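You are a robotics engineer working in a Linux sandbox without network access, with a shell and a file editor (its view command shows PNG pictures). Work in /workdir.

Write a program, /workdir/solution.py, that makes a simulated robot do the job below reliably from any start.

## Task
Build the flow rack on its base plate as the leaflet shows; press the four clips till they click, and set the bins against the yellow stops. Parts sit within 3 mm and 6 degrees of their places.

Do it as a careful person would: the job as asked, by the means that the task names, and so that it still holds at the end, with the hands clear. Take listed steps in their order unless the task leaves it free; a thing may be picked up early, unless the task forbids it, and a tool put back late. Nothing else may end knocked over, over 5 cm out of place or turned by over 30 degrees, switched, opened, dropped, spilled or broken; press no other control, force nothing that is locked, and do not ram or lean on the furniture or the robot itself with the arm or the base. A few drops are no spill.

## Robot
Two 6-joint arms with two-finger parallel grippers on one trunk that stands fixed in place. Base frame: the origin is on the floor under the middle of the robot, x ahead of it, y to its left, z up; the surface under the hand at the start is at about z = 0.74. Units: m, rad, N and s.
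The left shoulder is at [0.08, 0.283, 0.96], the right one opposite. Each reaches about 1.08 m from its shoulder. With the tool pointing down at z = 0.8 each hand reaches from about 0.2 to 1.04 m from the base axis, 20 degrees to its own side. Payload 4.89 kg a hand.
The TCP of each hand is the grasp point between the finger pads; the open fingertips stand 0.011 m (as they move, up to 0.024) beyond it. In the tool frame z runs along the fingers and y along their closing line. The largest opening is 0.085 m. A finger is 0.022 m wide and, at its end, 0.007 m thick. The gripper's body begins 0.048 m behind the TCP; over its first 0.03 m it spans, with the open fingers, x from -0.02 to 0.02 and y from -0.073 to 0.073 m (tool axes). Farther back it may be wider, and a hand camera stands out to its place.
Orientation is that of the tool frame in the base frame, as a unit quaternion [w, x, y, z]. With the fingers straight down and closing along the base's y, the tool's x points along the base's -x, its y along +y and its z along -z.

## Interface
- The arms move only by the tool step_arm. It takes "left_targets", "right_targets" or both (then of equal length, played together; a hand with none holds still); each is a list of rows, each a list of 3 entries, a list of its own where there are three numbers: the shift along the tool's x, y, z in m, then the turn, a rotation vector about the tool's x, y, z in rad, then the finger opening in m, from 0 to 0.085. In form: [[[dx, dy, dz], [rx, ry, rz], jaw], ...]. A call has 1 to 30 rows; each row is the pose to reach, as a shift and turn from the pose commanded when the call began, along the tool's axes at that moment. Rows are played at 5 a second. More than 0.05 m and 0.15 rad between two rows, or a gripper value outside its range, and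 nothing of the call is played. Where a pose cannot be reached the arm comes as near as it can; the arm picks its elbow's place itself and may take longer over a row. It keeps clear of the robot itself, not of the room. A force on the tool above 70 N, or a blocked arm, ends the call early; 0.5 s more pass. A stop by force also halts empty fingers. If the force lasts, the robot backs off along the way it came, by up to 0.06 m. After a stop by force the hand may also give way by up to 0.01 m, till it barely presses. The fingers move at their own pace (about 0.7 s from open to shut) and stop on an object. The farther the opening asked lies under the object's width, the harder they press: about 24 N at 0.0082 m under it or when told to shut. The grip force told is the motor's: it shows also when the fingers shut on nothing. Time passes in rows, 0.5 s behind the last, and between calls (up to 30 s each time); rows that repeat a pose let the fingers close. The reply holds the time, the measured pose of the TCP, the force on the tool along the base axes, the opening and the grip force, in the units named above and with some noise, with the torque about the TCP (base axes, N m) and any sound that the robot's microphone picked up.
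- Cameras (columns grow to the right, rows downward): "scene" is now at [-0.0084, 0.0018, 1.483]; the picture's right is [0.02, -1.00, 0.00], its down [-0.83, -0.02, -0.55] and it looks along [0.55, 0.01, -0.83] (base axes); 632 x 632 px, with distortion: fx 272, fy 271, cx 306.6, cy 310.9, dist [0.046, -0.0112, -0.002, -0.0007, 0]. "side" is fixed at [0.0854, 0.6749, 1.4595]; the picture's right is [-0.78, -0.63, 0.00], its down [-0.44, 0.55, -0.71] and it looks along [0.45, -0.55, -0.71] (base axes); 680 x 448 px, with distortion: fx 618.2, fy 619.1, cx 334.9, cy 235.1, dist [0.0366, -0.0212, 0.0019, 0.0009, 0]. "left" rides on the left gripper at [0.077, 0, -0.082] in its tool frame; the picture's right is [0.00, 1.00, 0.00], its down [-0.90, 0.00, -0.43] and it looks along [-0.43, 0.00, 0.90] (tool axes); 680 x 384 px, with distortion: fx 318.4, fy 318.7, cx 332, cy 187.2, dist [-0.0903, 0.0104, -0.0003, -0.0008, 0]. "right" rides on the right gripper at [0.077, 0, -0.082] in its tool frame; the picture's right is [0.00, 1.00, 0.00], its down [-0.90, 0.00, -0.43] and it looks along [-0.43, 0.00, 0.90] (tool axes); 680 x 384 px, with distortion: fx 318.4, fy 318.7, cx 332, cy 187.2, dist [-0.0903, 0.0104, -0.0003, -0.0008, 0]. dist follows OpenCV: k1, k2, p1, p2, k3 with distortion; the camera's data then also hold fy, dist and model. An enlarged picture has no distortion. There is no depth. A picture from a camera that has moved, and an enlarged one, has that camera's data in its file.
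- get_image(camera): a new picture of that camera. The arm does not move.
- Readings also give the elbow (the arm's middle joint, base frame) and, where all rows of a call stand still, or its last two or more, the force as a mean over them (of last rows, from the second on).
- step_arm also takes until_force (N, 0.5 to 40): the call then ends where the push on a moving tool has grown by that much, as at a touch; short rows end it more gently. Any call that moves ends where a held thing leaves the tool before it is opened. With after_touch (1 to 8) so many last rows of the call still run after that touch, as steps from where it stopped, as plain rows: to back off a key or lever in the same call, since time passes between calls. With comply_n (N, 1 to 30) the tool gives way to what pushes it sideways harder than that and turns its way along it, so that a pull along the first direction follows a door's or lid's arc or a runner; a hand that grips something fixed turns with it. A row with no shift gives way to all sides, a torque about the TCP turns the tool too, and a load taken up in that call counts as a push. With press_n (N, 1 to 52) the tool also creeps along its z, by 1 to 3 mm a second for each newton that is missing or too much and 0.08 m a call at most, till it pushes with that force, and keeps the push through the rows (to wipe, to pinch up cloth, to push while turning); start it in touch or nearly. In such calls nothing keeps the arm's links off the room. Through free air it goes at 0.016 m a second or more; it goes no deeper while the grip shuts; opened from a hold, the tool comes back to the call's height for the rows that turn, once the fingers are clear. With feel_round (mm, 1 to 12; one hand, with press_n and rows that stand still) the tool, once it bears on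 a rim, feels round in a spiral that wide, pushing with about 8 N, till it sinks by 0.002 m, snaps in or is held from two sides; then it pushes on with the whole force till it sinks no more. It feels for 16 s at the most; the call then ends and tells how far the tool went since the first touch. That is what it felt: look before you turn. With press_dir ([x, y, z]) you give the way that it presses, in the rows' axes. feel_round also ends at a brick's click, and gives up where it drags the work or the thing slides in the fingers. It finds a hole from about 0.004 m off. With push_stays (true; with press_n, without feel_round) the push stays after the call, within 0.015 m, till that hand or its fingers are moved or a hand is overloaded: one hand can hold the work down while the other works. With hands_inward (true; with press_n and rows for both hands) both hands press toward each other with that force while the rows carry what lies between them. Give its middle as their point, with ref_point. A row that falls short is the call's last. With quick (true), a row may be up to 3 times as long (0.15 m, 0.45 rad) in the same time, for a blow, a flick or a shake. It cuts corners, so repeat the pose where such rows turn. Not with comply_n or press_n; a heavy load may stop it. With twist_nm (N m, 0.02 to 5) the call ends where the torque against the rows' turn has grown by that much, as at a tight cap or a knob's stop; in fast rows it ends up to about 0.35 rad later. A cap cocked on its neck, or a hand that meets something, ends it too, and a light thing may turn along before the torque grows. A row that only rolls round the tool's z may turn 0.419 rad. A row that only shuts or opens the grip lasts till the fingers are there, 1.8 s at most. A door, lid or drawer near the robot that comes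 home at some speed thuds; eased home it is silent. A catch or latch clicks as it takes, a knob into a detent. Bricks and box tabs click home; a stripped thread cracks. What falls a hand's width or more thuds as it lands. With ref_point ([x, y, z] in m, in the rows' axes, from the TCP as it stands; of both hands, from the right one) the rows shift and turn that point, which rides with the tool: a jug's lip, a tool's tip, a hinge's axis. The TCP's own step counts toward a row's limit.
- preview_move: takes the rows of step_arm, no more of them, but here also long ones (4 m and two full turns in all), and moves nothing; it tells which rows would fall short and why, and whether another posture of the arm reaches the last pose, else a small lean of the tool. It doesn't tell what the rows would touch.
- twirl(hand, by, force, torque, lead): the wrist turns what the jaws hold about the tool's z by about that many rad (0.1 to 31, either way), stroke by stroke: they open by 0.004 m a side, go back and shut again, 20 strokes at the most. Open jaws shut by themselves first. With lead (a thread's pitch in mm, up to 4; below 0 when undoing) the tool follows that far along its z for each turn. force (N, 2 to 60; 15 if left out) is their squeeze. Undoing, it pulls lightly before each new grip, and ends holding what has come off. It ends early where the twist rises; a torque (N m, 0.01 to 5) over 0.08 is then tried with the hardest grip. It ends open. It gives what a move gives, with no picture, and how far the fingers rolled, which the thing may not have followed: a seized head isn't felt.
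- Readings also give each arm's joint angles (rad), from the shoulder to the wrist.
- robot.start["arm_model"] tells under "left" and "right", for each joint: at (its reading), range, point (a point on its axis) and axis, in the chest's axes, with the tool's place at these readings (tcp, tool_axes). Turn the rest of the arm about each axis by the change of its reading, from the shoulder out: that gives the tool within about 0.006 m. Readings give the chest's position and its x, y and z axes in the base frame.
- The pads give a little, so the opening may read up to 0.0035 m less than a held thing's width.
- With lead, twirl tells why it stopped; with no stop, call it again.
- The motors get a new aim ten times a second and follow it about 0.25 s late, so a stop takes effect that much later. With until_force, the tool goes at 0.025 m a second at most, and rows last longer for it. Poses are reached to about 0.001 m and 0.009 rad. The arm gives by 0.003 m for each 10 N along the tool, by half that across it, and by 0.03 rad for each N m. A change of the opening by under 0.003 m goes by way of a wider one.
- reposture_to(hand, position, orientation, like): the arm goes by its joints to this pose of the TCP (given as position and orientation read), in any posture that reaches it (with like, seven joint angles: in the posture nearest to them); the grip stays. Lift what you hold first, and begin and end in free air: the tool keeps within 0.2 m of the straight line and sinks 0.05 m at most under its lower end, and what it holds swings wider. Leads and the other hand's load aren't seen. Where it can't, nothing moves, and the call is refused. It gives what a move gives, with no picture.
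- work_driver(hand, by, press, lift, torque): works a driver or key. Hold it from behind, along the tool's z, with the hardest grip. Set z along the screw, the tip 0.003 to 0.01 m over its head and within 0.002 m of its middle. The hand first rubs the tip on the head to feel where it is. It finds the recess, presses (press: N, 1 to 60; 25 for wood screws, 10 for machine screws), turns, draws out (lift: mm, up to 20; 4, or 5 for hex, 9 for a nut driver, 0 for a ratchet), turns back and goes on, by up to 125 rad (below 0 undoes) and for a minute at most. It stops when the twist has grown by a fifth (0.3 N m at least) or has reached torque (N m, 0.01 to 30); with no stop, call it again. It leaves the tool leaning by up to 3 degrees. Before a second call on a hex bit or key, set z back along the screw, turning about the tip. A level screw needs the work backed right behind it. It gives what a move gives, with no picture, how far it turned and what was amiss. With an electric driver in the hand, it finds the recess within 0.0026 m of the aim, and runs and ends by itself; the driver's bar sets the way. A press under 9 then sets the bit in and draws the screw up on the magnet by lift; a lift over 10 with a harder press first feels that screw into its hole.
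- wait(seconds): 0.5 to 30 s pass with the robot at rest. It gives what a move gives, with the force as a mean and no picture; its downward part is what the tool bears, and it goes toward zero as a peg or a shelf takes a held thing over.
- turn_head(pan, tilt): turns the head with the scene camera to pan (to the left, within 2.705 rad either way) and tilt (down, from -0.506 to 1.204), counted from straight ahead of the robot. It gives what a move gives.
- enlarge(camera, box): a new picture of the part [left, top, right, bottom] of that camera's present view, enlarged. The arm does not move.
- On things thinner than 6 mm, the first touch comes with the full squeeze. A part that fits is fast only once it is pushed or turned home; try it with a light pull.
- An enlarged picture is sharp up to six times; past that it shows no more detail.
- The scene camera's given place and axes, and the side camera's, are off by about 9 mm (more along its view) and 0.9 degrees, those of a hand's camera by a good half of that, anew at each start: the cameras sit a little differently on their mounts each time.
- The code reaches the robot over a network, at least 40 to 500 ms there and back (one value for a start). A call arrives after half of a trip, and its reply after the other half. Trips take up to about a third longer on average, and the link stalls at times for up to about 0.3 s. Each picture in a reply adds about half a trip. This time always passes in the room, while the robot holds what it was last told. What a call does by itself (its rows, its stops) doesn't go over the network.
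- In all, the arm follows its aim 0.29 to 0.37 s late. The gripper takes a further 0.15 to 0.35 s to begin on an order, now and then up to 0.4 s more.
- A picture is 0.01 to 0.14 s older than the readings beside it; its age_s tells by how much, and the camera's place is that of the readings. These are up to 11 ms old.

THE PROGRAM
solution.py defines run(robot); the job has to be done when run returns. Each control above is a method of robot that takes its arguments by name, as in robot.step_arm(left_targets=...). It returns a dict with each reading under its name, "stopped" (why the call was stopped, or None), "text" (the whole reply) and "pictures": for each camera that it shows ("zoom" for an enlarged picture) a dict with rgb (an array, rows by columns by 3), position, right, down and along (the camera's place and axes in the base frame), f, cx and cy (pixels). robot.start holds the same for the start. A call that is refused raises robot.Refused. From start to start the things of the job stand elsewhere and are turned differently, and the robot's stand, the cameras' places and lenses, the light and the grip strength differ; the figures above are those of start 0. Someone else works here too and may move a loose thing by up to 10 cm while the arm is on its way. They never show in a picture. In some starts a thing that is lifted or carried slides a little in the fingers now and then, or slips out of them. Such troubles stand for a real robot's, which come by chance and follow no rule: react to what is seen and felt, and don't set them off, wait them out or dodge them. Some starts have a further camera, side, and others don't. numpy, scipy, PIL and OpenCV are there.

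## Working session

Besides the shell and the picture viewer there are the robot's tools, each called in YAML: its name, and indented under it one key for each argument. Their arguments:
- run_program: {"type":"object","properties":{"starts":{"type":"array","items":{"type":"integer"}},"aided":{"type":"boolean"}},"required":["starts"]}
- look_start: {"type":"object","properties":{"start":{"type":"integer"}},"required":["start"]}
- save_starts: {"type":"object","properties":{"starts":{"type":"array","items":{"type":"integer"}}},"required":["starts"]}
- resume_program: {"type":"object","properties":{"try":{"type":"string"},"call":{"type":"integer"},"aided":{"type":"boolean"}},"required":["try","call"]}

Start 0 reads:
t: 0.0
left_position: [0.6475, 0.3712, 1.0706]
left_orientation: [0.0, 0.0, 1.0, 0.0]
left_ft_force: [0.4, 0.6, 0.0]
left_ft_torque: [-0.03, -0.01, 0.0]
left_grip_width: 0.0852
left_gripper_force: 0.0
left_joint angles: [-0.147, 0.208, 0.0, 1.525, 1.733, 1.571, -0.147]
left_elbow: [0.1475, 0.424, 1.3761]
right_position: [0.6483, -0.2368, 1.0241]
right_orientation: [0.0, 0.0, 1.0, 0.0]
right_ft_force: [-0.6, 1.0, -0.2]
right_ft_torque: [-0.05, 0.0, 0.03]
right_grip_width: 0.0853
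right_gripper_force: 0.0
right_joint angles: [0.082, 0.293, 0.0, 1.538, 1.831, 1.571, 0.082]
right_elbow: [0.1817, -0.4064, 1.3674]
chest position: [-0.0001, -0.0001, 0.9599]
chest axes: [[1.0, 0.0, 0.0], [0.0, 1.0, 0.0], [0.0, 0.0, 1.0]]
head pan, tilt: [0.024, 0.986]
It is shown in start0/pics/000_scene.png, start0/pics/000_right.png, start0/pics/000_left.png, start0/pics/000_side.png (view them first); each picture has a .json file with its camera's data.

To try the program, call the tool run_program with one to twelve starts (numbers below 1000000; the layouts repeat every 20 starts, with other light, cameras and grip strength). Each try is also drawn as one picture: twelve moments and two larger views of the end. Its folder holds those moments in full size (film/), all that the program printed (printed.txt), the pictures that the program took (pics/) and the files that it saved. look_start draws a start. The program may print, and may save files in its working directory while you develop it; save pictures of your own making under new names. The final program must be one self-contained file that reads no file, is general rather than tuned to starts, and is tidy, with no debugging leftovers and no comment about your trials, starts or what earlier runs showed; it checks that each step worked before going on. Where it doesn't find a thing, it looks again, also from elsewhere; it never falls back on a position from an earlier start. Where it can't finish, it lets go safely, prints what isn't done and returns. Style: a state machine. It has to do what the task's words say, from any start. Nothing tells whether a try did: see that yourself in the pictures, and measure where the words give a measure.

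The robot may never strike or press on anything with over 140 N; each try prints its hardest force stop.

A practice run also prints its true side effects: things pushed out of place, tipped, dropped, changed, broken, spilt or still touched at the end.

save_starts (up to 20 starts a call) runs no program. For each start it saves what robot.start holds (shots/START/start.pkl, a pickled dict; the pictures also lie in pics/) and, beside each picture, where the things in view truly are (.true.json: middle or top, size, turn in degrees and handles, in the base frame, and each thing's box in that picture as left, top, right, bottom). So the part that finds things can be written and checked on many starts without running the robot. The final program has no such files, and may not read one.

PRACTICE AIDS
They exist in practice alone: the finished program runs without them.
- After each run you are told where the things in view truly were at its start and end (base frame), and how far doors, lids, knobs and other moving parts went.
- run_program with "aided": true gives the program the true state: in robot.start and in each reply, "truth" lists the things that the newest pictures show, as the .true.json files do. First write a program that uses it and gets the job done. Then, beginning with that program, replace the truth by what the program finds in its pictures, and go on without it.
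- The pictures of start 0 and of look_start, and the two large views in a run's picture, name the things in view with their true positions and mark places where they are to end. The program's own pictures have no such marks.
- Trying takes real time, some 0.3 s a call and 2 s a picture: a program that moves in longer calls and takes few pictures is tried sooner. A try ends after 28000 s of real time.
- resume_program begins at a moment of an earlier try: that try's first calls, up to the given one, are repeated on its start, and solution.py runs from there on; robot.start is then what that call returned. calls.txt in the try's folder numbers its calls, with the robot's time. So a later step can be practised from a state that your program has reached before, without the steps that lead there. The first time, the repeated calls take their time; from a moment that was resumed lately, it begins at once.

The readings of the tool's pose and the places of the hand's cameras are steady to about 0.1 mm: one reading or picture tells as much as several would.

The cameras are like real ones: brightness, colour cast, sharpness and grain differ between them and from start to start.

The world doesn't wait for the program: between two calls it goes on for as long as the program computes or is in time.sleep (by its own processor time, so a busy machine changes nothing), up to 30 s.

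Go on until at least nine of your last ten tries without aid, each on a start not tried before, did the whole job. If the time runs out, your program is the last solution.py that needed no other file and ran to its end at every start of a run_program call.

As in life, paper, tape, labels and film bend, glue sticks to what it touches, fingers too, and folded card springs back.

```bash
cd /workdir; ls -laR . | head -60; cat start0/pics/*.json | head -200; nproc; free -g; python3 -c "import cv2, scipy, numpy; print(cv2.__version__, scipy.__version__, numpy.__version__)"
```

```text
.:
total 16
drwxr-xr-x  4 agent agent 4096 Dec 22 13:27 .
drwxr-xr-x 22 root  root  4096 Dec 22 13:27 ..
drwxr-xr-x  2 agent agent 4096 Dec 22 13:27 pics
drwxr-xr-x  3 agent agent 4096 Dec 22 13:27 start0

./pics:
total 8
drwxr-xr-x 2 agent agent 4096 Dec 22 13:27 .
drwxr-xr-x 4 agent agent 4096 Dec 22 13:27 ..

./start0:
total 12
drwxr-xr-x 3 agent agent 4096 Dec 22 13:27 .
drwxr-xr-x 4 agent agent 4096 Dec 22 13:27 ..
drwxr-xr-x 2 agent agent 4096 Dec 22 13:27 pics

./start0/pics:
total 1604
drwxr-xr-x 2 agent agent   4096 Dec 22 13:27 .
drwxr-xr-x 3 agent agent   4096 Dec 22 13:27 ..
-rw-r--r-- 1 agent agent    272 Jan  1  1970 000_left.json
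-rw-r--r-- 1 agent agent 317707 Jan  1  1970 000_left.png
-rw-r--r-- 1 agent agent    276 Jan  1  1970 000_right.json
-rw-r--r-- 1 agent agent 320504 Jan  1  1970 000_right.png
-rw-r--r-- 1 agent agent    276 Jan  1  1970 000_scene.json
-rw-r--r-- 1 agent agent 510077 Jan  1  1970 000_scene.png
-rw-r--r-- 1 agent agent    277 Jan  1  1970 000_side.json
-rw-r--r-- 1 agent agent 461938 Jan  1  1970 000_side.png
{"position": [0.5714, 0.3721, 1.152], "right": [0.0005, 1.0, 0.0007], "down": [0.9024, -0.0007, 0.431], "along": [0.431, 0.0005, -0.9024], "f": 318.4, "cx": 332.0, "cy": 187.2, "fy": 318.7, "dist": [-0.0903, 0.0104, -0.0003, -0.0008, 0], "model": "radial", "age_s": 0.036}{"position": [0.5714, -0.2365, 1.1048], "right": [0.0001, 1.0, 0.0006], "down": [0.9024, -0.0004, 0.4311], "along": [0.4311, 0.0006, -0.9024], "f": 318.4, "cx": 332.0, "cy": 187.2, "fy": 318.7, "dist": [-0.0903, 0.0104, -0.0003, -0.0008, 0], "model": "radial", "age_s": 0.028}{"position": [-0.0084, 0.0018, 1.483], "right": [0.0239, -0.9997, 0.0], "down": [-0.8338, -0.0199, -0.5516], "along": [0.5515, 0.0132, -0.8341], "f": 272.0, "cx": 306.6, "cy": 310.9, "fy": 271.0, "dist": [0.046, -0.0112, -0.002, -0.0007, 0], "model": "radial", "age_s": 0.056}{"position": [0.0854, 0.6749, 1.4595], "right": [-0.7765, -0.6301, 0.0], "down": [-0.4446, 0.5479, -0.7086], "along": [0.4465, -0.5502, -0.7056], "f": 618.2, "cx": 334.9, "cy": 235.1, "fy": 619.1, "dist": [0.0366, -0.0212, 0.0019, 0.0009, 0], "model": "radial", "age_s": 0.095}2
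               total        used        free      shared  buff/cache   available
Mem:               3           0           3           0           0           3
Swap:              0           0           0
4.12.0 1.16.1 2.3.5
```

View /workdir/start0/pics/000_scene.png

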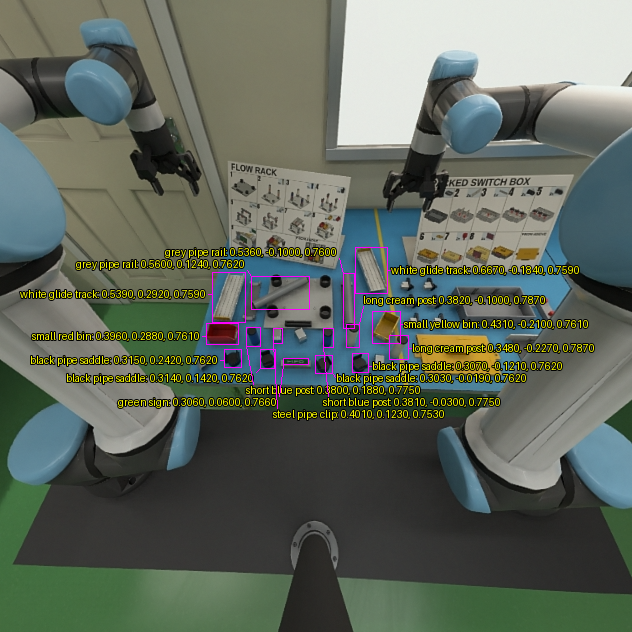

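View /workdir/start0/pics/000_right.png

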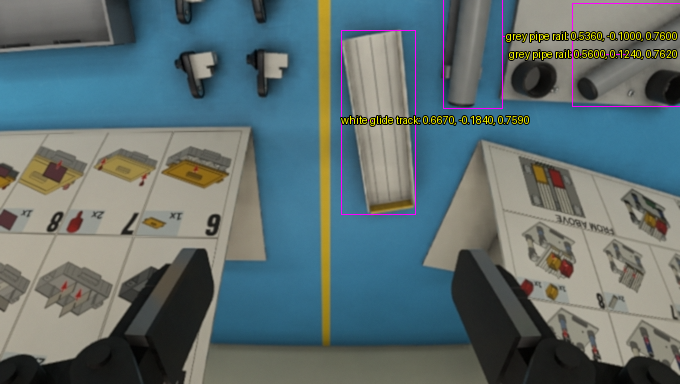

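View /workdir/start0/pics/000_left.png

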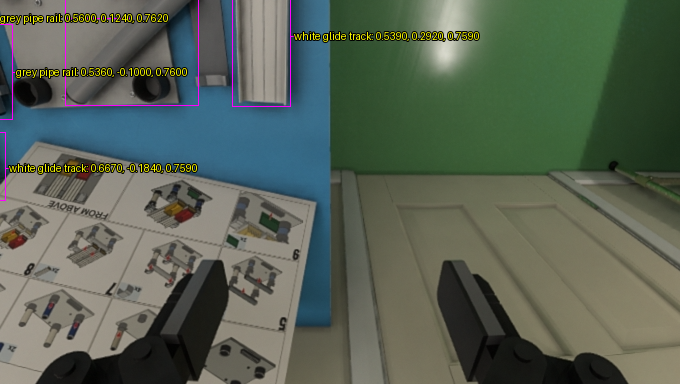

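View /workdir/start0/pics/000_side.png

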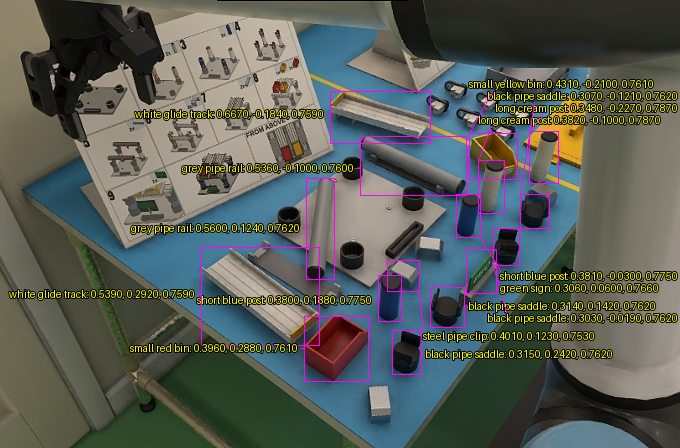

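save_starts:
  starts: [0,1,2,3,4,5,6,7,8,9,10,11,12,13,14,15,16,17,18,19]

```text
shots/0: start.pkl, pics/000_scene.true.json, pics/000_right.true.json, pics/000_left.true.json, pics/000_side.true.json
shots/1: start.pkl, pics/000_scene.true.json, pics/000_right.true.json, pics/000_left.true.json, pics/000_side.true.json
shots/2: start.pkl, pics/000_scene.true.json, pics/000_right.true.json, pics/000_left.true.json, pics/000_side.true.json
shots/3: start.pkl, pics/000_scene.true.json, pics/000_right.true.json, pics/000_left.true.json, pics/000_side.true.json
shots/4: start.pkl, pics/000_scene.true.json, pics/000_right.true.json, pics/000_left.true.json, pics/000_side.true.json
shots/5: start.pkl, pics/000_scene.true.json, pics/000_right.true.json, pics/000_left.true.json, pics/000_side.true.json
shots/6: start.pkl, pics/000_scene.true.json, pics/000_right.true.json, pics/000_left.true.json, pics/000_side.true.json
shots/7: start.pkl, pics/000_scene.true.json, pics/000_right.true.json, pics/000_left.true.json, pics/000_side.true.json
shots/8: start.pkl, pics/000_scene.true.json, pics/000_right.true.json, pics/000_left.true.json, pics/000_side.true.json
shots/9: start.pkl, pics/000_scene.true.json, pics/000_right.true.json, pics/000_left.true.json, pics/000_side.true.json
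shots/10: start.pkl, pics/000_scene.true.json, pics/000_right.true.json, pics/000_left.true.json, pics/000_side.true.json
shots/11: start.pkl, pics/000_scene.true.json, pics/000_right.true.json, pics/000_left.true.json, pics/000_side.true.json
shots/12: start.pkl, pics/000_scene.true.json, pics/000_right.true.json, pics/000_left.true.json, pics/000_side.true.json
shots/13: start.pkl, pics/000_scene.true.json, pics/000_right.true.json, pics/000_left.true.json, pics/000_side.true.json
shots/14: start.pkl, pics/000_scene.true.json, pics/000_right.true.json, pics/000_left.true.json, pics/000_side.true.json
shots/15: start.pkl, pics/000_scene.true.json, pics/000_right.true.json, pics/000_left.true.json, pics/000_side.true.json
shots/16: start.pkl, pics/000_scene.true.json, pics/000_right.true.json, pics/000_left.true.json, pics/000_side.true.json
shots/17: start.pkl, pics/000_scene.true.json, pics/000_right.true.json, pics/000_left.true.json, pics/000_side.true.json
shots/18: start.pkl, pics/000_scene.true.json, pics/000_right.true.json, pics/000_left.true.json, pics/000_side.true.json
shots/19: start.pkl, pics/000_scene.true.json, pics/000_right.true.json, pics/000_left.true.json, pics/000_side.true.json
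```

```bash
cd /workdir; cat > solution.py <<'EOF'
import numpy as np, pickle
from PIL import Image
def run(robot):
    s = robot.start
    print({k:(v if k not in('pictures',) else list(v)) for k,v in s.items()})
    i=0
    for box in ([222,150,358,286],[225,160,290,225],[285,165,352,232],[225,205,290,270],[285,210,352,277],[195,230,425,400]):
        r = robot.enlarge(camera='scene', box=box)
        print(r['text'])
        p=r['pictures']['zoom']
        print({k:v for k,v in p.items() if k!='rgb'}, p['rgb'].shape)
        Image.fromarray(p['rgb']).save(f'z{i}.png'); i+=1
    for box in ([40,0,320,260],[40,30,180,150],[150,10,310,130],[70,120,200,250],[180,80,320,210]):
        r = robot.enlarge(camera='side', box=box)
        p=r['pictures']['zoom']
        Image.fromarray(p['rgb']).save(f'z{i}.png'); i+=1
EOF
```

```text
(no output)
```

run_program:
  starts: [0]
  aided: true

```text
start 0: the program ran to its end; ended at 8 s after 11 calls; force stops 0; side effects: none; picture: runs/002_start0/film.png
truly, at the start (base frame, m): long cream post middle [0.382, -0.1, 0.787], turned -172.0 degrees; black pipe saddle middle [0.314, 0.142, 0.762], turned -69.0 degrees; long cream post middle [0.348, -0.227, 0.787], turned -42.0 degrees; black pipe saddle middle [0.303, -0.019, 0.762], turned -150.0 degrees; short blue post middle [0.38, 0.188, 0.775], turned -172.0 degrees; black pipe saddle middle [0.315, 0.242, 0.762], turned -165.0 degrees; short blue post middle [0.381, -0.03, 0.775], turned -91.0 degrees; black pipe saddle middle [0.307, -0.121, 0.762], turned -66.0 degrees; grey pipe rail middle [0.56, 0.124, 0.762], turned 125.0 degrees; grey pipe rail middle [0.536, -0.1, 0.76], turned 0.0 degrees; white glide track middle [0.539, 0.292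, 0.759], turned -94.0 degrees; small red bin middle [0.396, 0.288, 0.761], turned 1.0 degrees; white glide track middle [0.667, -0.184, 0.759], turned 100.0 degrees; small yellow bin middle [0.431, -0.21, 0.761], turned -120.0 degrees; green sign middle [0.306, 0.06, 0.766], turned -90.0 degrees; steel pipe clip middle [0.401, 0.123, 0.753], turned -87.0 degrees
truly, at the end (base frame, m): long cream post middle [0.382, -0.1, 0.787], turned -172.0 degrees; black pipe saddle middle [0.314, 0.142, 0.762], turned -69.0 degrees; long cream post middle [0.348, -0.227, 0.787], turned -42.0 degrees; black pipe saddle middle [0.303, -0.019, 0.762], turned -150.0 degrees; short blue post middle [0.38, 0.188, 0.775], turned -172.0 degrees; black pipe saddle middle [0.315, 0.242, 0.762], turned -165.0 degrees; short blue post middle [0.381, -0.03, 0.775], turned -91.0 degrees; black pipe saddle middle [0.307, -0.121, 0.762], turned -66.0 degrees; grey pipe rail middle [0.56, 0.124, 0.762], turned 125.0 degrees; grey pipe rail middle [0.536, -0.1, 0.76], turned 0.0 degrees; white glide track middle [0.539, 0.292, 0.759], turned -94.0 degrees; small red bin middle [0.396, 0.288, 0.761], turned 1.0 degrees; white glide track middle [0.667, -0.184, 0.759], turned 100.0 degrees; small yellow bin middle [0.431, -0.21, 0.761], turned -120.0 degrees; green sign middle [0.306, 0.06, 0.766], turned -90.0 degrees; steel pipe clip middle [0.401, 0.123, 0.753], turned -87.0 degrees
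 1.53798, 1.83085, 1.5708, 0.08255], 'range': [[-2.96706, 2.96706], [-1.65806, 1.95477], [0.0, 0.0], [0.03491, 2.86234], [-1.15192, 4.76475], [-2.96706, 2.96706], [-3.05433, 3.05433]], 'point': [[0.06, -0.42, 0.0], [0.0486, -0.2825, 0.0], [0.0486, -0.2825, 0.0], [0.1817, -0.4029, 0.4069], [0.5593, -0.3717, 0.3061], [0.5488, -0.2451, 0.3061], [0.6484, -0.2369, 0.2061]], 'axis': [[0.0, 0.0, 1.0], [-0.0825, 0.9966, 0.0], [0.0, 0.0, 0.0], [-0.0825, 0.9966, 0.0], [0.0825, -0.9966, 0.0], [-0.9966, -0.0825, -0.0001], [0.0001, 0.0, -1.0]], 'slides': [False, False, False, False, False, False, False], 'tcp': [0.6485, -0.2368, 0.0641], 'tool_axes': [[-1.0, 0.0, -0.0001], [0.0, 1.0, 0.0], [0.0001, 0.0, -1.0]]}}}
4.67 times; it has an f, cx and cy of its own
{'position': array([-0.0084,  0.0018,  1.483 ]), 'right': array([ 0.0239, -0.9997,  0.    ]), 'down': array([-0.8338, -0.0199, -0.5516]), 'along': array([ 0.5515,  0.0132, -0.8341]), 'f': 1269.6, 'cx': 392.3, 'cy': 744.0, 'age_s': 0.029} (632, 632, 3)
9.81 times; it has an f, cx and cy of its own
{'position': array([-0.0084,  0.0018,  1.483 ]), 'right': array([ 0.0239, -0.9997,  0.    ]), 'down': array([-0.8339, -0.0199, -0.5516]), 'along': array([ 0.5515,  0.0132, -0.8341]), 'f': 2668.4, 'cx': 791.9, 'cy': 1465.0, 'age_s': 0.032} (632, 632, 3)
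9.48 times; it has an f, cx and cy of its own
{'position': array([-0.0084,  0.0018,  1.483 ]), 'right': array([ 0.0239, -0.9997,  0.    ]), 'down': array([-0.8339, -0.0199, -0.5516]), 'along': array([ 0.5515,  0.0132, -0.8341]), 'f': 2578.8, 'cx': 203.8, 'cy': 1372.7, 'age_s': 0.036} (632, 632, 3)
9.77 times; it has an f, cx and cy of its own
{'position': array([-0.0084,  0.0018,  1.483 ]), 'right': array([ 0.0239, -0.9997,  0.    ]), 'down': array([-0.8339, -0.0199, -0.5516]), 'along': array([ 0.5515,  0.0132, -0.8341]), 'f': 2658.5, 'cx': 792.9, 'cy': 1029.9, 'age_s': 0.046} (632, 632, 3)
9.45 times; it has an f, cx and cy of its own
{'position': array([-0.0084,  0.0018,  1.483 ]), 'right': array([ 0.0239, -0.9997,  0.    ]), 'down': array([-0.8339, -0.0199, -0.5516]), 'along': array([ 0.5515,  0.0132, -0.8341]), 'f': 2569.5, 'cx': 203.8, 'cy': 950.5, 'age_s': 0.046} (632, 632, 3)
2.77 times; it has an f, cx and cy of its own
{'position': array([-0.0084,  0.0018,  1.483 ]), 'right': array([ 0.0239, -0.9997,  0.    ]), 'down': array([-0.8339, -0.0199, -0.5516]), 'along': array([ 0.5515,  0.0132, -0.8341]), 'f': 753.1, 'cx': 306.4, 'cy': 304.2, 'age_s': 0.033} (632, 632, 3)
```

```bash
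cd /workdir; ls -R runs | head -50; head -c 9000 runs/002_start0/printed.txt; echo; cat shots/0/pics/000_scene.true.json
```

```text
runs:
002_start0

runs/002_start0:
calls.txt
film
film.png
pics
printed.txt
solution.py
z0.png
z1.png
z10.png
z2.png
z3.png
z4.png
z5.png
z6.png
z7.png
z8.png
z9.png

runs/002_start0/film:
00_0s.png
01_0s.png
02_0s.png
03_5s.png
04_5s.png
05_5s.png
06_5s.png
07_5s.png
08_5s.png
09_8s.png
10_8s.png
11_8s.png

runs/002_start0/pics:
000_left.json
000_left.png
000_right.json
000_right.png
000_scene.json
000_scene.png
000_side.json
000_side.png
001_zoom.json
001_zoom.png
002_zoom.json
002_zoom.png
003_zoom.json
{'stopped': None, 'text': 't: 0.0\nleft_position: [0.6475, 0.3712, 1.0706]\nleft_orientation: [0.0, 0.0, 1.0, 0.0]\nleft_ft_force: [0.4, 0.6, 0.0]\nleft_ft_torque: [-0.03, -0.01, 0.0]\nleft_grip_width: 0.0852\nleft_gripper_force: 0.0\nleft_joint angles: [-0.147, 0.208, 0.0, 1.525, 1.733, 1.571, -0.147]\nleft_elbow: [0.1475, 0.424, 1.3761]\nright_position: [0.6483, -0.2368, 1.0241]\nright_orientation: [0.0, 0.0, 1.0, 0.0]\nright_ft_force: [-0.6, 1.0, -0.2]\nright_ft_torque: [-0.05, 0.0, 0.03]\nright_grip_width: 0.0853\nright_gripper_force: 0.0\nright_joint angles: [0.082, 0.293, 0.0, 1.538, 1.831, 1.571, 0.082]\nright_elbow: [0.1817, -0.4064, 1.3674]\nchest position: [-0.0001, -0.0001, 0.9599]\nchest axes: [[1.0, 0.0, 0.0], [0.0, 1.0, 0.0], [0.0, 0.0, 1.0]]\nhead pan, tilt: [0.024, 0.986]', 't': 0.0, 'left_position': [0.6475, 0.3712, 1.0706], 'left_orientation': [0.0, 0.0, 1.0, 0.0], 'left_ft_force': [0.4, 0.6, 0.0], 'left_ft_torque': [-0.03, -0.01, 0.0], 'left_grip_width': 0.0852, 'left_gripper_force': 0.0, 'left_joint angles': [-0.147, 0.208, 0.0, 1.525, 1.733, 1.571, -0.147], 'left_elbow': [0.1475, 0.424, 1.3761], 'right_position': [0.6483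, -0.2368, 1.0241], 'right_orientation': [0.0, 0.0, 1.0, 0.0], 'right_ft_force': [-0.6, 1.0, -0.2], 'right_ft_torque': [-0.05, 0.0, 0.03], 'right_grip_width': 0.0853, 'right_gripper_force': 0.0, 'right_joint angles': [0.082, 0.293, 0.0, 1.538, 1.831, 1.571, 0.082], 'right_elbow': [0.1817, -0.4064, 1.3674], 'chest position': [-0.0001, -0.0001, 0.9599], 'chest axes': [[1.0, 0.0, 0.0], [0.0, 1.0, 0.0], [0.0, 0.0, 1.0]], 'head pan, tilt': [0.024, 0.986], 'truth': [{'name': 'long cream post', 'centre': [0.382, -0.1, 0.787], 'size': [0.028, 0.028, 0.095], 'yaw': -172.0, 'tilt': 0, 'foot_top_z': [0.74, 0.835]}, {'name': 'black pipe saddle', 'centre': [0.314, 0.142, 0.762], 'size': [0.036, 0.043, 0.044], 'yaw': -69.0, 'tilt': 0, 'foot_top_z': [0.74, 0.784]}, {'name': 'long cream post', 'centre': [0.348, -0.227, 0.787], 'size': [0.028, 0.028, 0.095], 'yaw': -42.0, 'tilt': 0, 'foot_top_z': [0.74, 0.835]}, {'name': 'black pipe saddle', 'centre': [0.303, -0.019, 0.762], 'size': [0.036, 0.043, 0.044], 'yaw': -150.0, 'tilt': 0, 'foot_top_z': [0.74, 0.784]}, {'name': 'short blue post', 'centre': [0.38, 0.188, 0.775], 'size': [0.028, 0.028, 0.07], 'yaw': -172.0, 'tilt': 0, 'foot_top_z': [0.74, 0.81]}, {'name': 'black pipe saddle', 'centre': [0.315, 0.242, 0.762], 'size': [0.036, 0.043, 0.044], 'yaw': -165.0, 'tilt': 0, 'foot_top_z': [0.74, 0.784]}, {'name': 'short blue post', 'centre': [0.381, -0.03, 0.775], 'size': [0.028, 0.028, 0.07], 'yaw': -91.0, 'tilt': 0, 'foot_top_z': [0.74, 0.81]}, {'name': 'black pipe saddle', 'centre': [0.307, -0.121, 0.762], 'size': [0.036, 0.043, 0.044], 'yaw': -66.0, 'tilt': 0, 'foot_top_z': [0.74, 0.784]}, {'name': 'grey pipe rail', 'centre': [0.56, 0.124, 0.762], 'size': [0.21, 0.028, 0.028], 'yaw': 125.0, 'tilt': 0, 'foot_top_z': [0.748, 0.776]}, {'name':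 'grey pipe rail', 'centre': [0.536, -0.1, 0.76], 'size': [0.21, 0.028, 0.028], 'yaw': 0.0, 'tilt': 0, 'foot_top_z': [0.746, 0.774]}, {'name': 'white glide track', 'centre': [0.539, 0.292, 0.759], 'size': [0.056, 0.19, 0.038], 'yaw': -94.0, 'tilt': 0, 'foot_top_z': [0.74, 0.778]}, {'name': 'small red bin', 'centre': [0.396, 0.288, 0.761], 'size': [0.048, 0.08, 0.042], 'yaw': 1.0, 'tilt': 0, 'foot_top_z': [0.74, 0.782]}, {'name': 'white glide track', 'centre': [0.667, -0.184, 0.759], 'size': [0.056, 0.19, 0.038], 'yaw': 100.0, 'tilt': 0, 'foot_top_z': [0.74, 0.778]}, {'name': 'small yellow bin', 'centre': [0.431, -0.21, 0.761], 'size': [0.048, 0.08, 0.042], 'yaw': -120.0, 'tilt': 0, 'foot_top_z': [0.74, 0.782]}, {'name': 'green sign', 'centre': [0.306, 0.06, 0.766], 'size': [0.07, 0.003, 0.046], 'yaw': -90.0, 'tilt': 0, 'foot_top_z': [0.743, 0.789]}, {'name': 'steel pipe clip', 'centre': [0.401, 0.123, 0.753], 'size': [0.024, 0.043, 0.025], 'yaw': -87.0, 'tilt': 0, 'foot_top_z': [0.74, 0.765]}], 'pictures': ['scene', 'right', 'left', 'side'], 'arm_model': {'left': {'at': [-0.14626, 0.20735, 0.0, 1.52542, 1.73276, 1.5708, -0.14608], 'range': [[-2.96706, 2.96706], [-1.65806, 1.95477], [0.0, 0.0], [0.03491, 2.86234], [-1.15192, 4.76475], [-2.96706, 2.96706], [-3.05433, 3.05433]], 'point': [[0.06, 0.42, 0.0], [0.0801, 0.2835, 0.0], [0.0801, 0.2835, 0.0], [0.1475, 0.4258, 0.4159], [0.5303, 0.4822, 0.3527], [0.5488, 0.3565, 0.3527], [0.6477, 0.3711, 0.2527]], 'axis': [[0.0, 0.0, -1.0], [-0.1457, 0.9893, 0.0], [0.0, 0.0, 0.0], [-0.1457, 0.9893, 0.0], [0.1457, -0.9893, 0.0], [0.9893, 0.1457, 0.0], [0.0, 0.0, 1.0]], 'slides': [False, False, False, False, False, False, False], 'tcp': [0.6477, 0.3711, 0.1107], 'tool_axes': [[-1.0, 0.0, 0.0], [0.0, 1.0, 0.0], [0.0, 0.0, -1.0]]}, 'right':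 {'at': [0.08255, 0.29287, 0.0, 1.53798, 1.83085, 1.5708, 0.08255], 'range': [[-2.96706, 2.96706], [-1.65806, 1.95477], [0.0, 0.0], [0.03491, 2.86234], [-1.15192, 4.76475], [-2.96706, 2.96706], [-3.05433, 3.05433]], 'point': [[0.06, -0.42, 0.0], [0.0486, -0.2825, 0.0], [0.0486, -0.2825, 0.0], [0.1817, -0.4029, 0.4069], [0.5593, -0.3717, 0.3061], [0.5488, -0.2451, 0.3061], [0.6484, -0.2369, 0.2061]], 'axis': [[0.0, 0.0, 1.0], [-0.0825, 0.9966, 0.0], [0.0, 0.0, 0.0], [-0.0825, 0.9966, 0.0], [0.0825, -0.9966, 0.0], [-0.9966, -0.0825, -0.0001], [0.0001, 0.0, -1.0]], 'slides': [False, False, False, False, False, False, False], 'tcp': [0.6485, -0.2368, 0.0641], 'tool_axes': [[-1.0, 0.0, -0.0001], [0.0, 1.0, 0.0], [0.0001, 0.0, -1.0]]}}}
4.67 times; it has an f, cx and cy of its own
{'position': array([-0.0084,  0.0018,  1.483 ]), 'right': array([ 0.0239, -0.9997,  0.    ]), 'down': array([-0.8338, -0.0199, -0.5516]), 'along': array([ 0.5515,  0.0132, -0.8341]), 'f': 1269.6, 'cx': 392.3, 'cy': 744.0, 'age_s': 0.029} (632, 632, 3)
9.81 times; it has an f, cx and cy of its own
{'position': array([-0.0084,  0.0018,  1.483 ]), 'right': array([ 0.0239, -0.9997,  0.    ]), 'down': array([-0.8339, -0.0199, -0.5516]), 'along': array([ 0.5515,  0.0132, -0.8341]), 'f': 2668.4, 'cx': 791.9, 'cy': 1465.0, 'age_s': 0.032} (632, 632, 3)
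9.48 times; it has an f, cx and cy of its own
{'position': array([-0.0084,  0.0018,  1.483 ]), 'right': array([ 0.0239, -0.9997,  0.    ]), 'down': array([-0.8339, -0.0199, -0.5516]), 'along': array([ 0.5515,  0.0132, -0.8341]), 'f': 2578.8, 'cx': 203.8, 'cy': 1372.7, 'age_s': 0.036} (632, 632, 3)
9.77 times; it has an f, cx and cy of its own
{'position': array([-0.0084,  0.0018,  1.483 ]), 'right': array([ 0.0239, -0.9997,  0.    ]), 'down': array([-0.8339, -0.0199, -0.5516]), 'along': array([ 0.5515,  0.0132, -0.8341]), 'f': 2658.5, 'cx': 792.9, 'cy': 1029.9, 'age_s': 0.046} (632, 632, 3)
9.45 times; it has an f, cx and cy of its own
{'position': array([-0.0084,  0.0018,  1.483 ]), 'right': array([ 0.0239, -0.9997,  0.    ]), 'down': array([-0.8339, -0.0199, -0.5516]), 'along': array([ 0.5515,  0.0132, -0.8341]), 'f': 2569.5, 'cx': 203.8, 'cy': 950.5, 'age_s': 0.046} (632, 632, 3)
2.77 times; it has an f, cx and cy of its own
{'position': array([-0.0084,  0.0018,  1.483 ]), 'right': array([ 0.0239, -0.9997,  0.    ]), 'down': array([-0.8339, -0.0199, -0.5516]), 'along': array([ 0.5515,  0.0132, -0.8341]), 'f': 753.1, 'cx': 306.4, 'cy': 304.2, 'age_s': 0.033} (632, 632, 3)

{"time_s": 0.0, "things": [{"name": "long cream post", "centre": [0.382, -0.1, 0.787], "size": [0.028, 0.028, 0.095], "yaw": -172.0, "tilt": 0, "foot_top_z": [0.74, 0.835], "box": [346, 324, 359, 347]}, {"name": "black pipe saddle", "centre": [0.314, 0.142, 0.762], "size": [0.036, 0.043, 0.044], "yaw": -69.0, "tilt": 0, "foot_top_z": [0.74, 0.784], "box": [260, 349, 275, 368]}, {"name": "long cream post", "centre": [0.348, -0.227, 0.787], "size": [0.028, 0.028, 0.095], "yaw": -42.0, "tilt": 0, "foot_top_z": [0.74, 0.835], "box": [389, 335, 408, 359]}, {"name": "black pipe saddle", "centre": [0.303, -0.019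, 0.762], "size": [0.036, 0.043, 0.044], "yaw": -150.0, "tilt": 0, "foot_top_z": [0.74, 0.784], "box": [315, 355, 332, 373]}, {"name": "short blue post", "centre": [0.38, 0.188, 0.775], "size": [0.028, 0.028, 0.07], "yaw": -172.0, "tilt": 0, "foot_top_z": [0.74, 0.81], "box": [246, 327, 260, 346]}, {"name": "black pipe saddle", "centre": [0.315, 0.242, 0.762], "size": [0.036, 0.043, 0.044], "yaw": -165.0, "tilt": 0, "foot_top_z": [0.74, 0.784], "box": [224, 349, 241, 367]}, {"name": "short blue post", "centre": [0.381, -0.03, 0.775], "size": [0.028, 0.028, 0.07], "yaw": -91.0, "tilt": 0, "foot_top_z": [0.74, 0.81], "box": [323, 328, 333, 347]}, {"name": "black pipe saddle", "centre": [0.307, -0.121, 0.762], "size": [0.036, 0.043, 0.044], "yaw": -66.0, "tilt": 0, "foot_top_z": [0.74, 0.784], "box": [352, 353, 368, 372]}, {"name": "grey pipe rail", "centre": [0.56, 0.124, 0.762], "size": [0.21, 0.028, 0.028], "yaw": 125.0, "tilt": 0, "foot_top_z": [0.748, 0.776], "box": [251, 276, 309, 309]}, {"name": "grey pipe rail", "centre": [0.536, -0.1, 0.76], "size": [0.21, 0.028, 0.028], "yaw": 0.0, "tilt": 0, "foot_top_z": [0.746, 0.774], "box": [343, 273, 354, 328]}, {"name": "white glide track", "centre": [0.539, 0.292, 0.759], "size": [0.056, 0.19, 0.038], "yaw": -94.0, "tilt": 0, "foot_top_z": [0.74, 0.778], "box": [212, 272, 245, 322]}, {"name": "small red bin", "centre": [0.396, 0.288, 0.761], "size": [0.048, 0.08, 0.042], "yaw": 1.0, "tilt": 0, "foot_top_z": [0.74, 0.782], "box": [206, 323, 238, 344]}, {"name": "white glide track", "centre": [0.667, -0.184, 0.759], "size": [0.056, 0.19, 0.038], "yaw": 100.0, "tilt": 0, "foot_top_z": [0.74, 0.778], "box": [355, 247, 387, 293]}, {"name": "small yellow bin", "centre": [0.431, -0.21, 0.761], "size": [0.048, 0.08, 0.042], "yaw":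 -120.0, "tilt": 0, "foot_top_z": [0.74, 0.782], "box": [372, 311, 400, 343]}, {"name": "green sign", "centre": [0.306, 0.06, 0.766], "size": [0.07, 0.003, 0.046], "yaw": -90.0, "tilt": 0, "foot_top_z": [0.743, 0.789], "box": [283, 358, 308, 364]}, {"name": "steel pipe clip", "centre": [0.401, 0.123, 0.753], "size": [0.024, 0.043, 0.025], "yaw": -87.0, "tilt": 0, "foot_top_z": [0.74, 0.765], "box": [273, 328, 282, 343]}]}
```

View /workdir/runs/002_start0/z0.png

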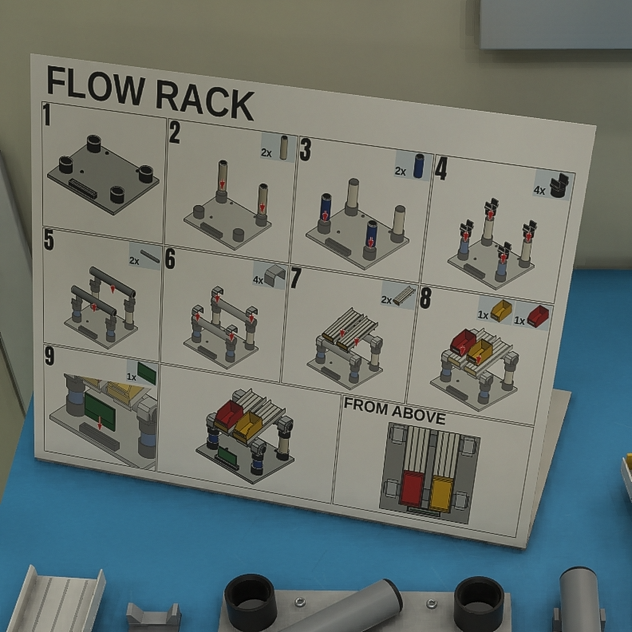

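View /workdir/runs/002_start0/z5.png

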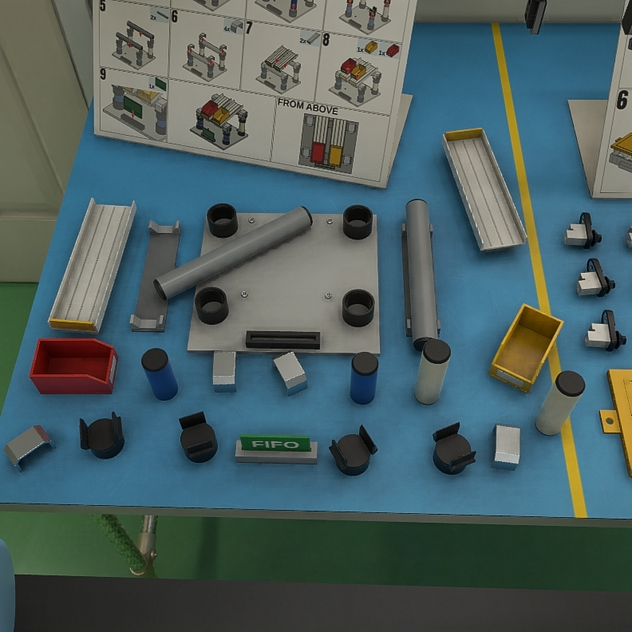

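View /workdir/runs/002_start0/film.png

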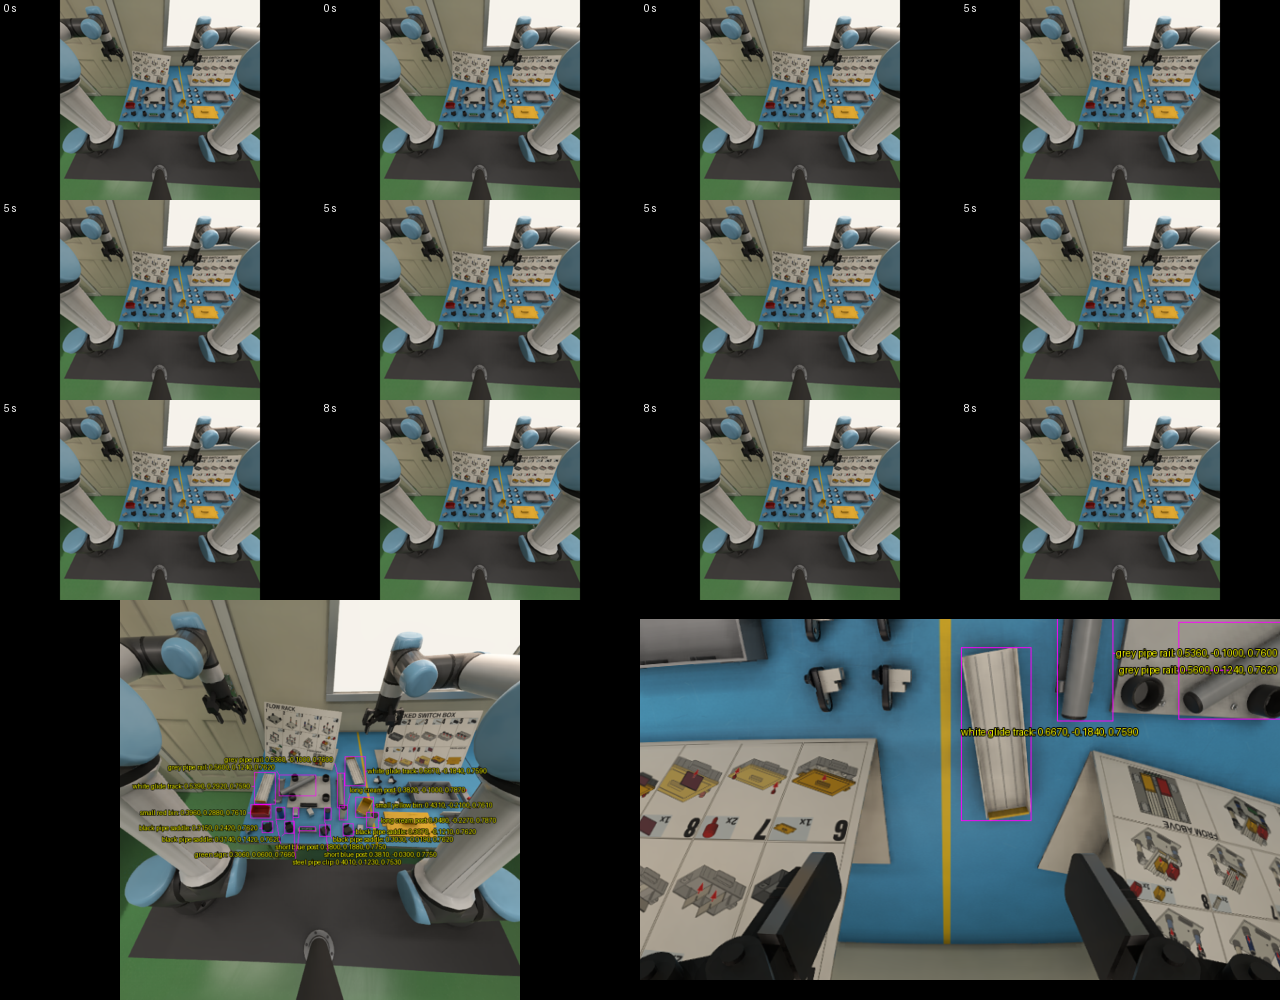

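```bash
cd /workdir; python3 -c "
from PIL import Image
ims=[Image.open(f'runs/002_start0/z{i}.png') for i in (1,2,3,4)]
o=Image.new('RGB',(1264,1264))
for i,m in enumerate(ims): o.paste(m,(632*(i%2),632*(i//2)))
o.save('/tmp/a.png')
"
python3 - <<'EOF'
import pickle, json
for s in range(20):
    d=pickle.load(open(f'/workdir/shots/{s}/start.pkl','rb'))
    print(s, d['left_position'], d['right_position'], d['chest position'], d['head pan, tilt'], list(d['pictures']), [ (p['rgb'].shape,p['f']) for p in d['pictures'].values()])
print(d.keys()); print(d['pictures']['scene'].keys())
EOF
```

```text
0 [0.6475, 0.3712, 1.0706] [0.6483, -0.2368, 1.0241] [-0.0001, -0.0001, 0.9599] [0.024, 0.986] ['scene', 'right', 'left', 'side'] [((632, 632, 3), 272.0), ((384, 680, 3), 318.4), ((384, 680, 3), 318.4), ((448, 680, 3), 618.2)]
1 [0.6622, 0.4239, 1.0264] [0.5547, -0.2461, 1.0196] [-0.0002, 0.0001, 0.9598] [-0.031, 0.737] ['scene', 'right', 'left', 'side'] [((632, 632, 3), 275.8), ((384, 680, 3), 318.4), ((384, 680, 3), 318.4), ((448, 680, 3), 514.2)]
2 [0.6275, 0.2806, 1.0442] [0.6829, -0.2348, 1.0319] [-0.0001, -0.0002, 0.9598] [0.093, 0.918] ['scene', 'right', 'left', 'side'] [((632, 632, 3), 251.4), ((384, 680, 3), 318.4), ((384, 680, 3), 318.4), ((448, 680, 3), 514.1)]
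3 [0.6504, 0.223, 1.0727] [0.6193, -0.3001, 1.0319] [-0.0001, -0.0001, 0.96] [-0.012, 0.92] ['scene', 'right', 'left', 'side'] [((632, 632, 3), 301.3), ((384, 680, 3), 318.4), ((384, 680, 3), 318.4), ((448, 680, 3), 510.5)]
4 [0.5335, 0.1723, 1.069] [0.6824, -0.4091, 1.0622] [-0.0001, 0.0001, 0.96] [-0.134, 0.951] ['scene', 'right', 'left', 'side'] [((632, 632, 3), 317.1), ((384, 680, 3), 318.4), ((384, 680, 3), 318.4), ((448, 680, 3), 618.2)]
5 [0.5595, -0.0312, 1.0303] [0.1534, -0.7948, 1.0578] [0.0001, 0.0002, 0.9601] [-0.515, 0.963] ['scene', 'right', 'left', 'side'] [((632, 632, 3), 290.4), ((384, 680, 3), 318.4), ((384, 680, 3), 318.4), ((448, 680, 3), 542.1)]
6 [0.6525, 0.4025, 1.0205] [0.6063, -0.1461, 1.0219] [-0.0001, 0.0001, 0.96] [0.253, 0.798] ['scene', 'right', 'left', 'side'] [((632, 632, 3), 245.4), ((384, 680, 3), 318.4), ((384, 680, 3), 318.4), ((448, 680, 3), 551.7)]
7 [0.5094, 0.2337, 1.0784] [0.5568, -0.228, 1.0922] [-0.0001, 0.0, 0.96] [0.187, 0.925] ['scene', 'right', 'left', 'side'] [((632, 632, 3), 256.0), ((384, 680, 3), 318.4), ((384, 680, 3), 318.4), ((448, 680, 3), 522.2)]
8 [0.6812, 0.327, 1.0681] [0.527, -0.1912, 1.0394] [0.0, 0.0001, 0.96] [0.051, 0.963] ['scene', 'right', 'left', 'side'] [((632, 632, 3), 275.9), ((384, 680, 3), 318.4), ((384, 680, 3), 318.4), ((448, 680, 3), 618.2)]
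9 [0.5022, 0.3393, 1.0398] [0.599, -0.2209, 1.0685] [0.0, 0.0001, 0.96] [0.03, 0.883] ['scene', 'right', 'left', 'side'] [((632, 632, 3), 299.8), ((384, 680, 3), 318.4), ((384, 680, 3), 318.4), ((448, 680, 3), 578.1)]
10 [0.6891, 0.3177, 1.0143] [0.6868, -0.3126, 1.028] [-0.0001, -0.0, 0.96] [0.164, 0.927] ['scene', 'right', 'left', 'side'] [((632, 632, 3), 278.4), ((384, 680, 3), 318.4), ((384, 680, 3), 318.4), ((448, 680, 3), 618.2)]
11 [0.6542, 0.3401, 1.047] [0.5358, -0.1649, 1.0752] [0.0, 0.0001, 0.96] [0.086, 0.883] ['scene', 'right', 'left', 'side'] [((632, 632, 3), 257.8), ((384, 680, 3), 318.4), ((384, 680, 3), 318.4), ((448, 680, 3), 618.2)]
12 [0.557, -0.0618, 1.0631] [0.4511, -0.6299, 1.0932] [0.0001, 0.0002, 0.96] [-0.473, 1.002] ['scene', 'right', 'left', 'side'] [((632, 632, 3), 295.1), ((384, 680, 3), 318.4), ((384, 680, 3), 318.4), ((448, 680, 3), 452.0)]
13 [0.5111, 0.2304, 1.0833] [0.608, -0.2496, 1.0917] [-0.0001, -0.0001, 0.96] [0.031, 0.853] ['scene', 'right', 'left', 'side'] [((632, 632, 3), 311.2), ((384, 680, 3), 318.4), ((384, 680, 3), 318.4), ((448, 680, 3), 489.7)]
14 [0.6219, 0.2825, 1.0012] [0.6113, -0.2141, 1.0879] [-0.0002, -0.0, 0.9601] [0.049, 0.96] ['scene', 'right', 'left', 'side'] [((632, 632, 3), 261.3), ((384, 680, 3), 318.4), ((384, 680, 3), 318.4), ((448, 680, 3), 557.3)]
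15 [0.654, 0.2822, 1.0675] [0.6564, -0.2648, 1.0735] [0.0, 0.0, 0.9601] [0.166, 0.894] ['scene', 'right', 'left', 'side'] [((632, 632, 3), 278.8), ((384, 680, 3), 318.4), ((384, 680, 3), 318.4), ((448, 680, 3), 491.8)]
16 [0.6017, 0.2588, 1.0905] [0.5484, -0.1168, 1.0538] [0.0003, 0.0, 0.9598] [-0.042, 0.859] ['scene', 'right', 'left', 'side'] [((632, 632, 3), 269.3), ((384, 680, 3), 318.4), ((384, 680, 3), 318.4), ((448, 680, 3), 586.4)]
17 [0.5126, 0.2271, 1.0203] [0.6688, -0.3108, 1.0604] [-0.0002, -0.0, 0.96] [-0.098, 1.065] ['scene', 'right', 'left', 'side'] [((632, 632, 3), 295.8), ((384, 680, 3), 318.4), ((384, 680, 3), 318.4), ((448, 680, 3), 618.2)]
18 [0.4677, -0.0781, 1.0195] [0.1735, -0.8131, 1.0094] [-0.0, -0.0, 0.9599] [-0.541, 1.079] ['scene', 'right', 'left', 'side'] [((632, 632, 3), 258.9), ((384, 680, 3), 318.4), ((384, 680, 3), 318.4), ((448, 680, 3), 478.4)]
19 [0.5888, 0.3158, 1.0025] [0.5387, -0.1551, 1.0805] [0.0, -0.0001, 0.9602] [0.117, 0.963] ['scene', 'right', 'left', 'side'] [((632, 632, 3), 253.1), ((384, 680, 3), 318.4), ((384, 680, 3), 318.4), ((448, 680, 3), 618.2)]
dict_keys(['stopped', 'text', 't', 'left_position', 'left_orientation', 'left_ft_force', 'left_ft_torque', 'left_grip_width', 'left_gripper_force', 'left_joint angles', 'left_elbow', 'right_position', 'right_orientation', 'right_ft_force', 'right_ft_torque', 'right_grip_width', 'right_gripper_force', 'right_joint angles', 'right_elbow', 'chest position', 'chest axes', 'head pan, tilt', 'pictures', 'arm_model'])
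dict_keys(['position', 'right', 'down', 'along', 'f', 'cx', 'cy', 'fy', 'dist', 'model', 'age_s', 'rgb'])
```

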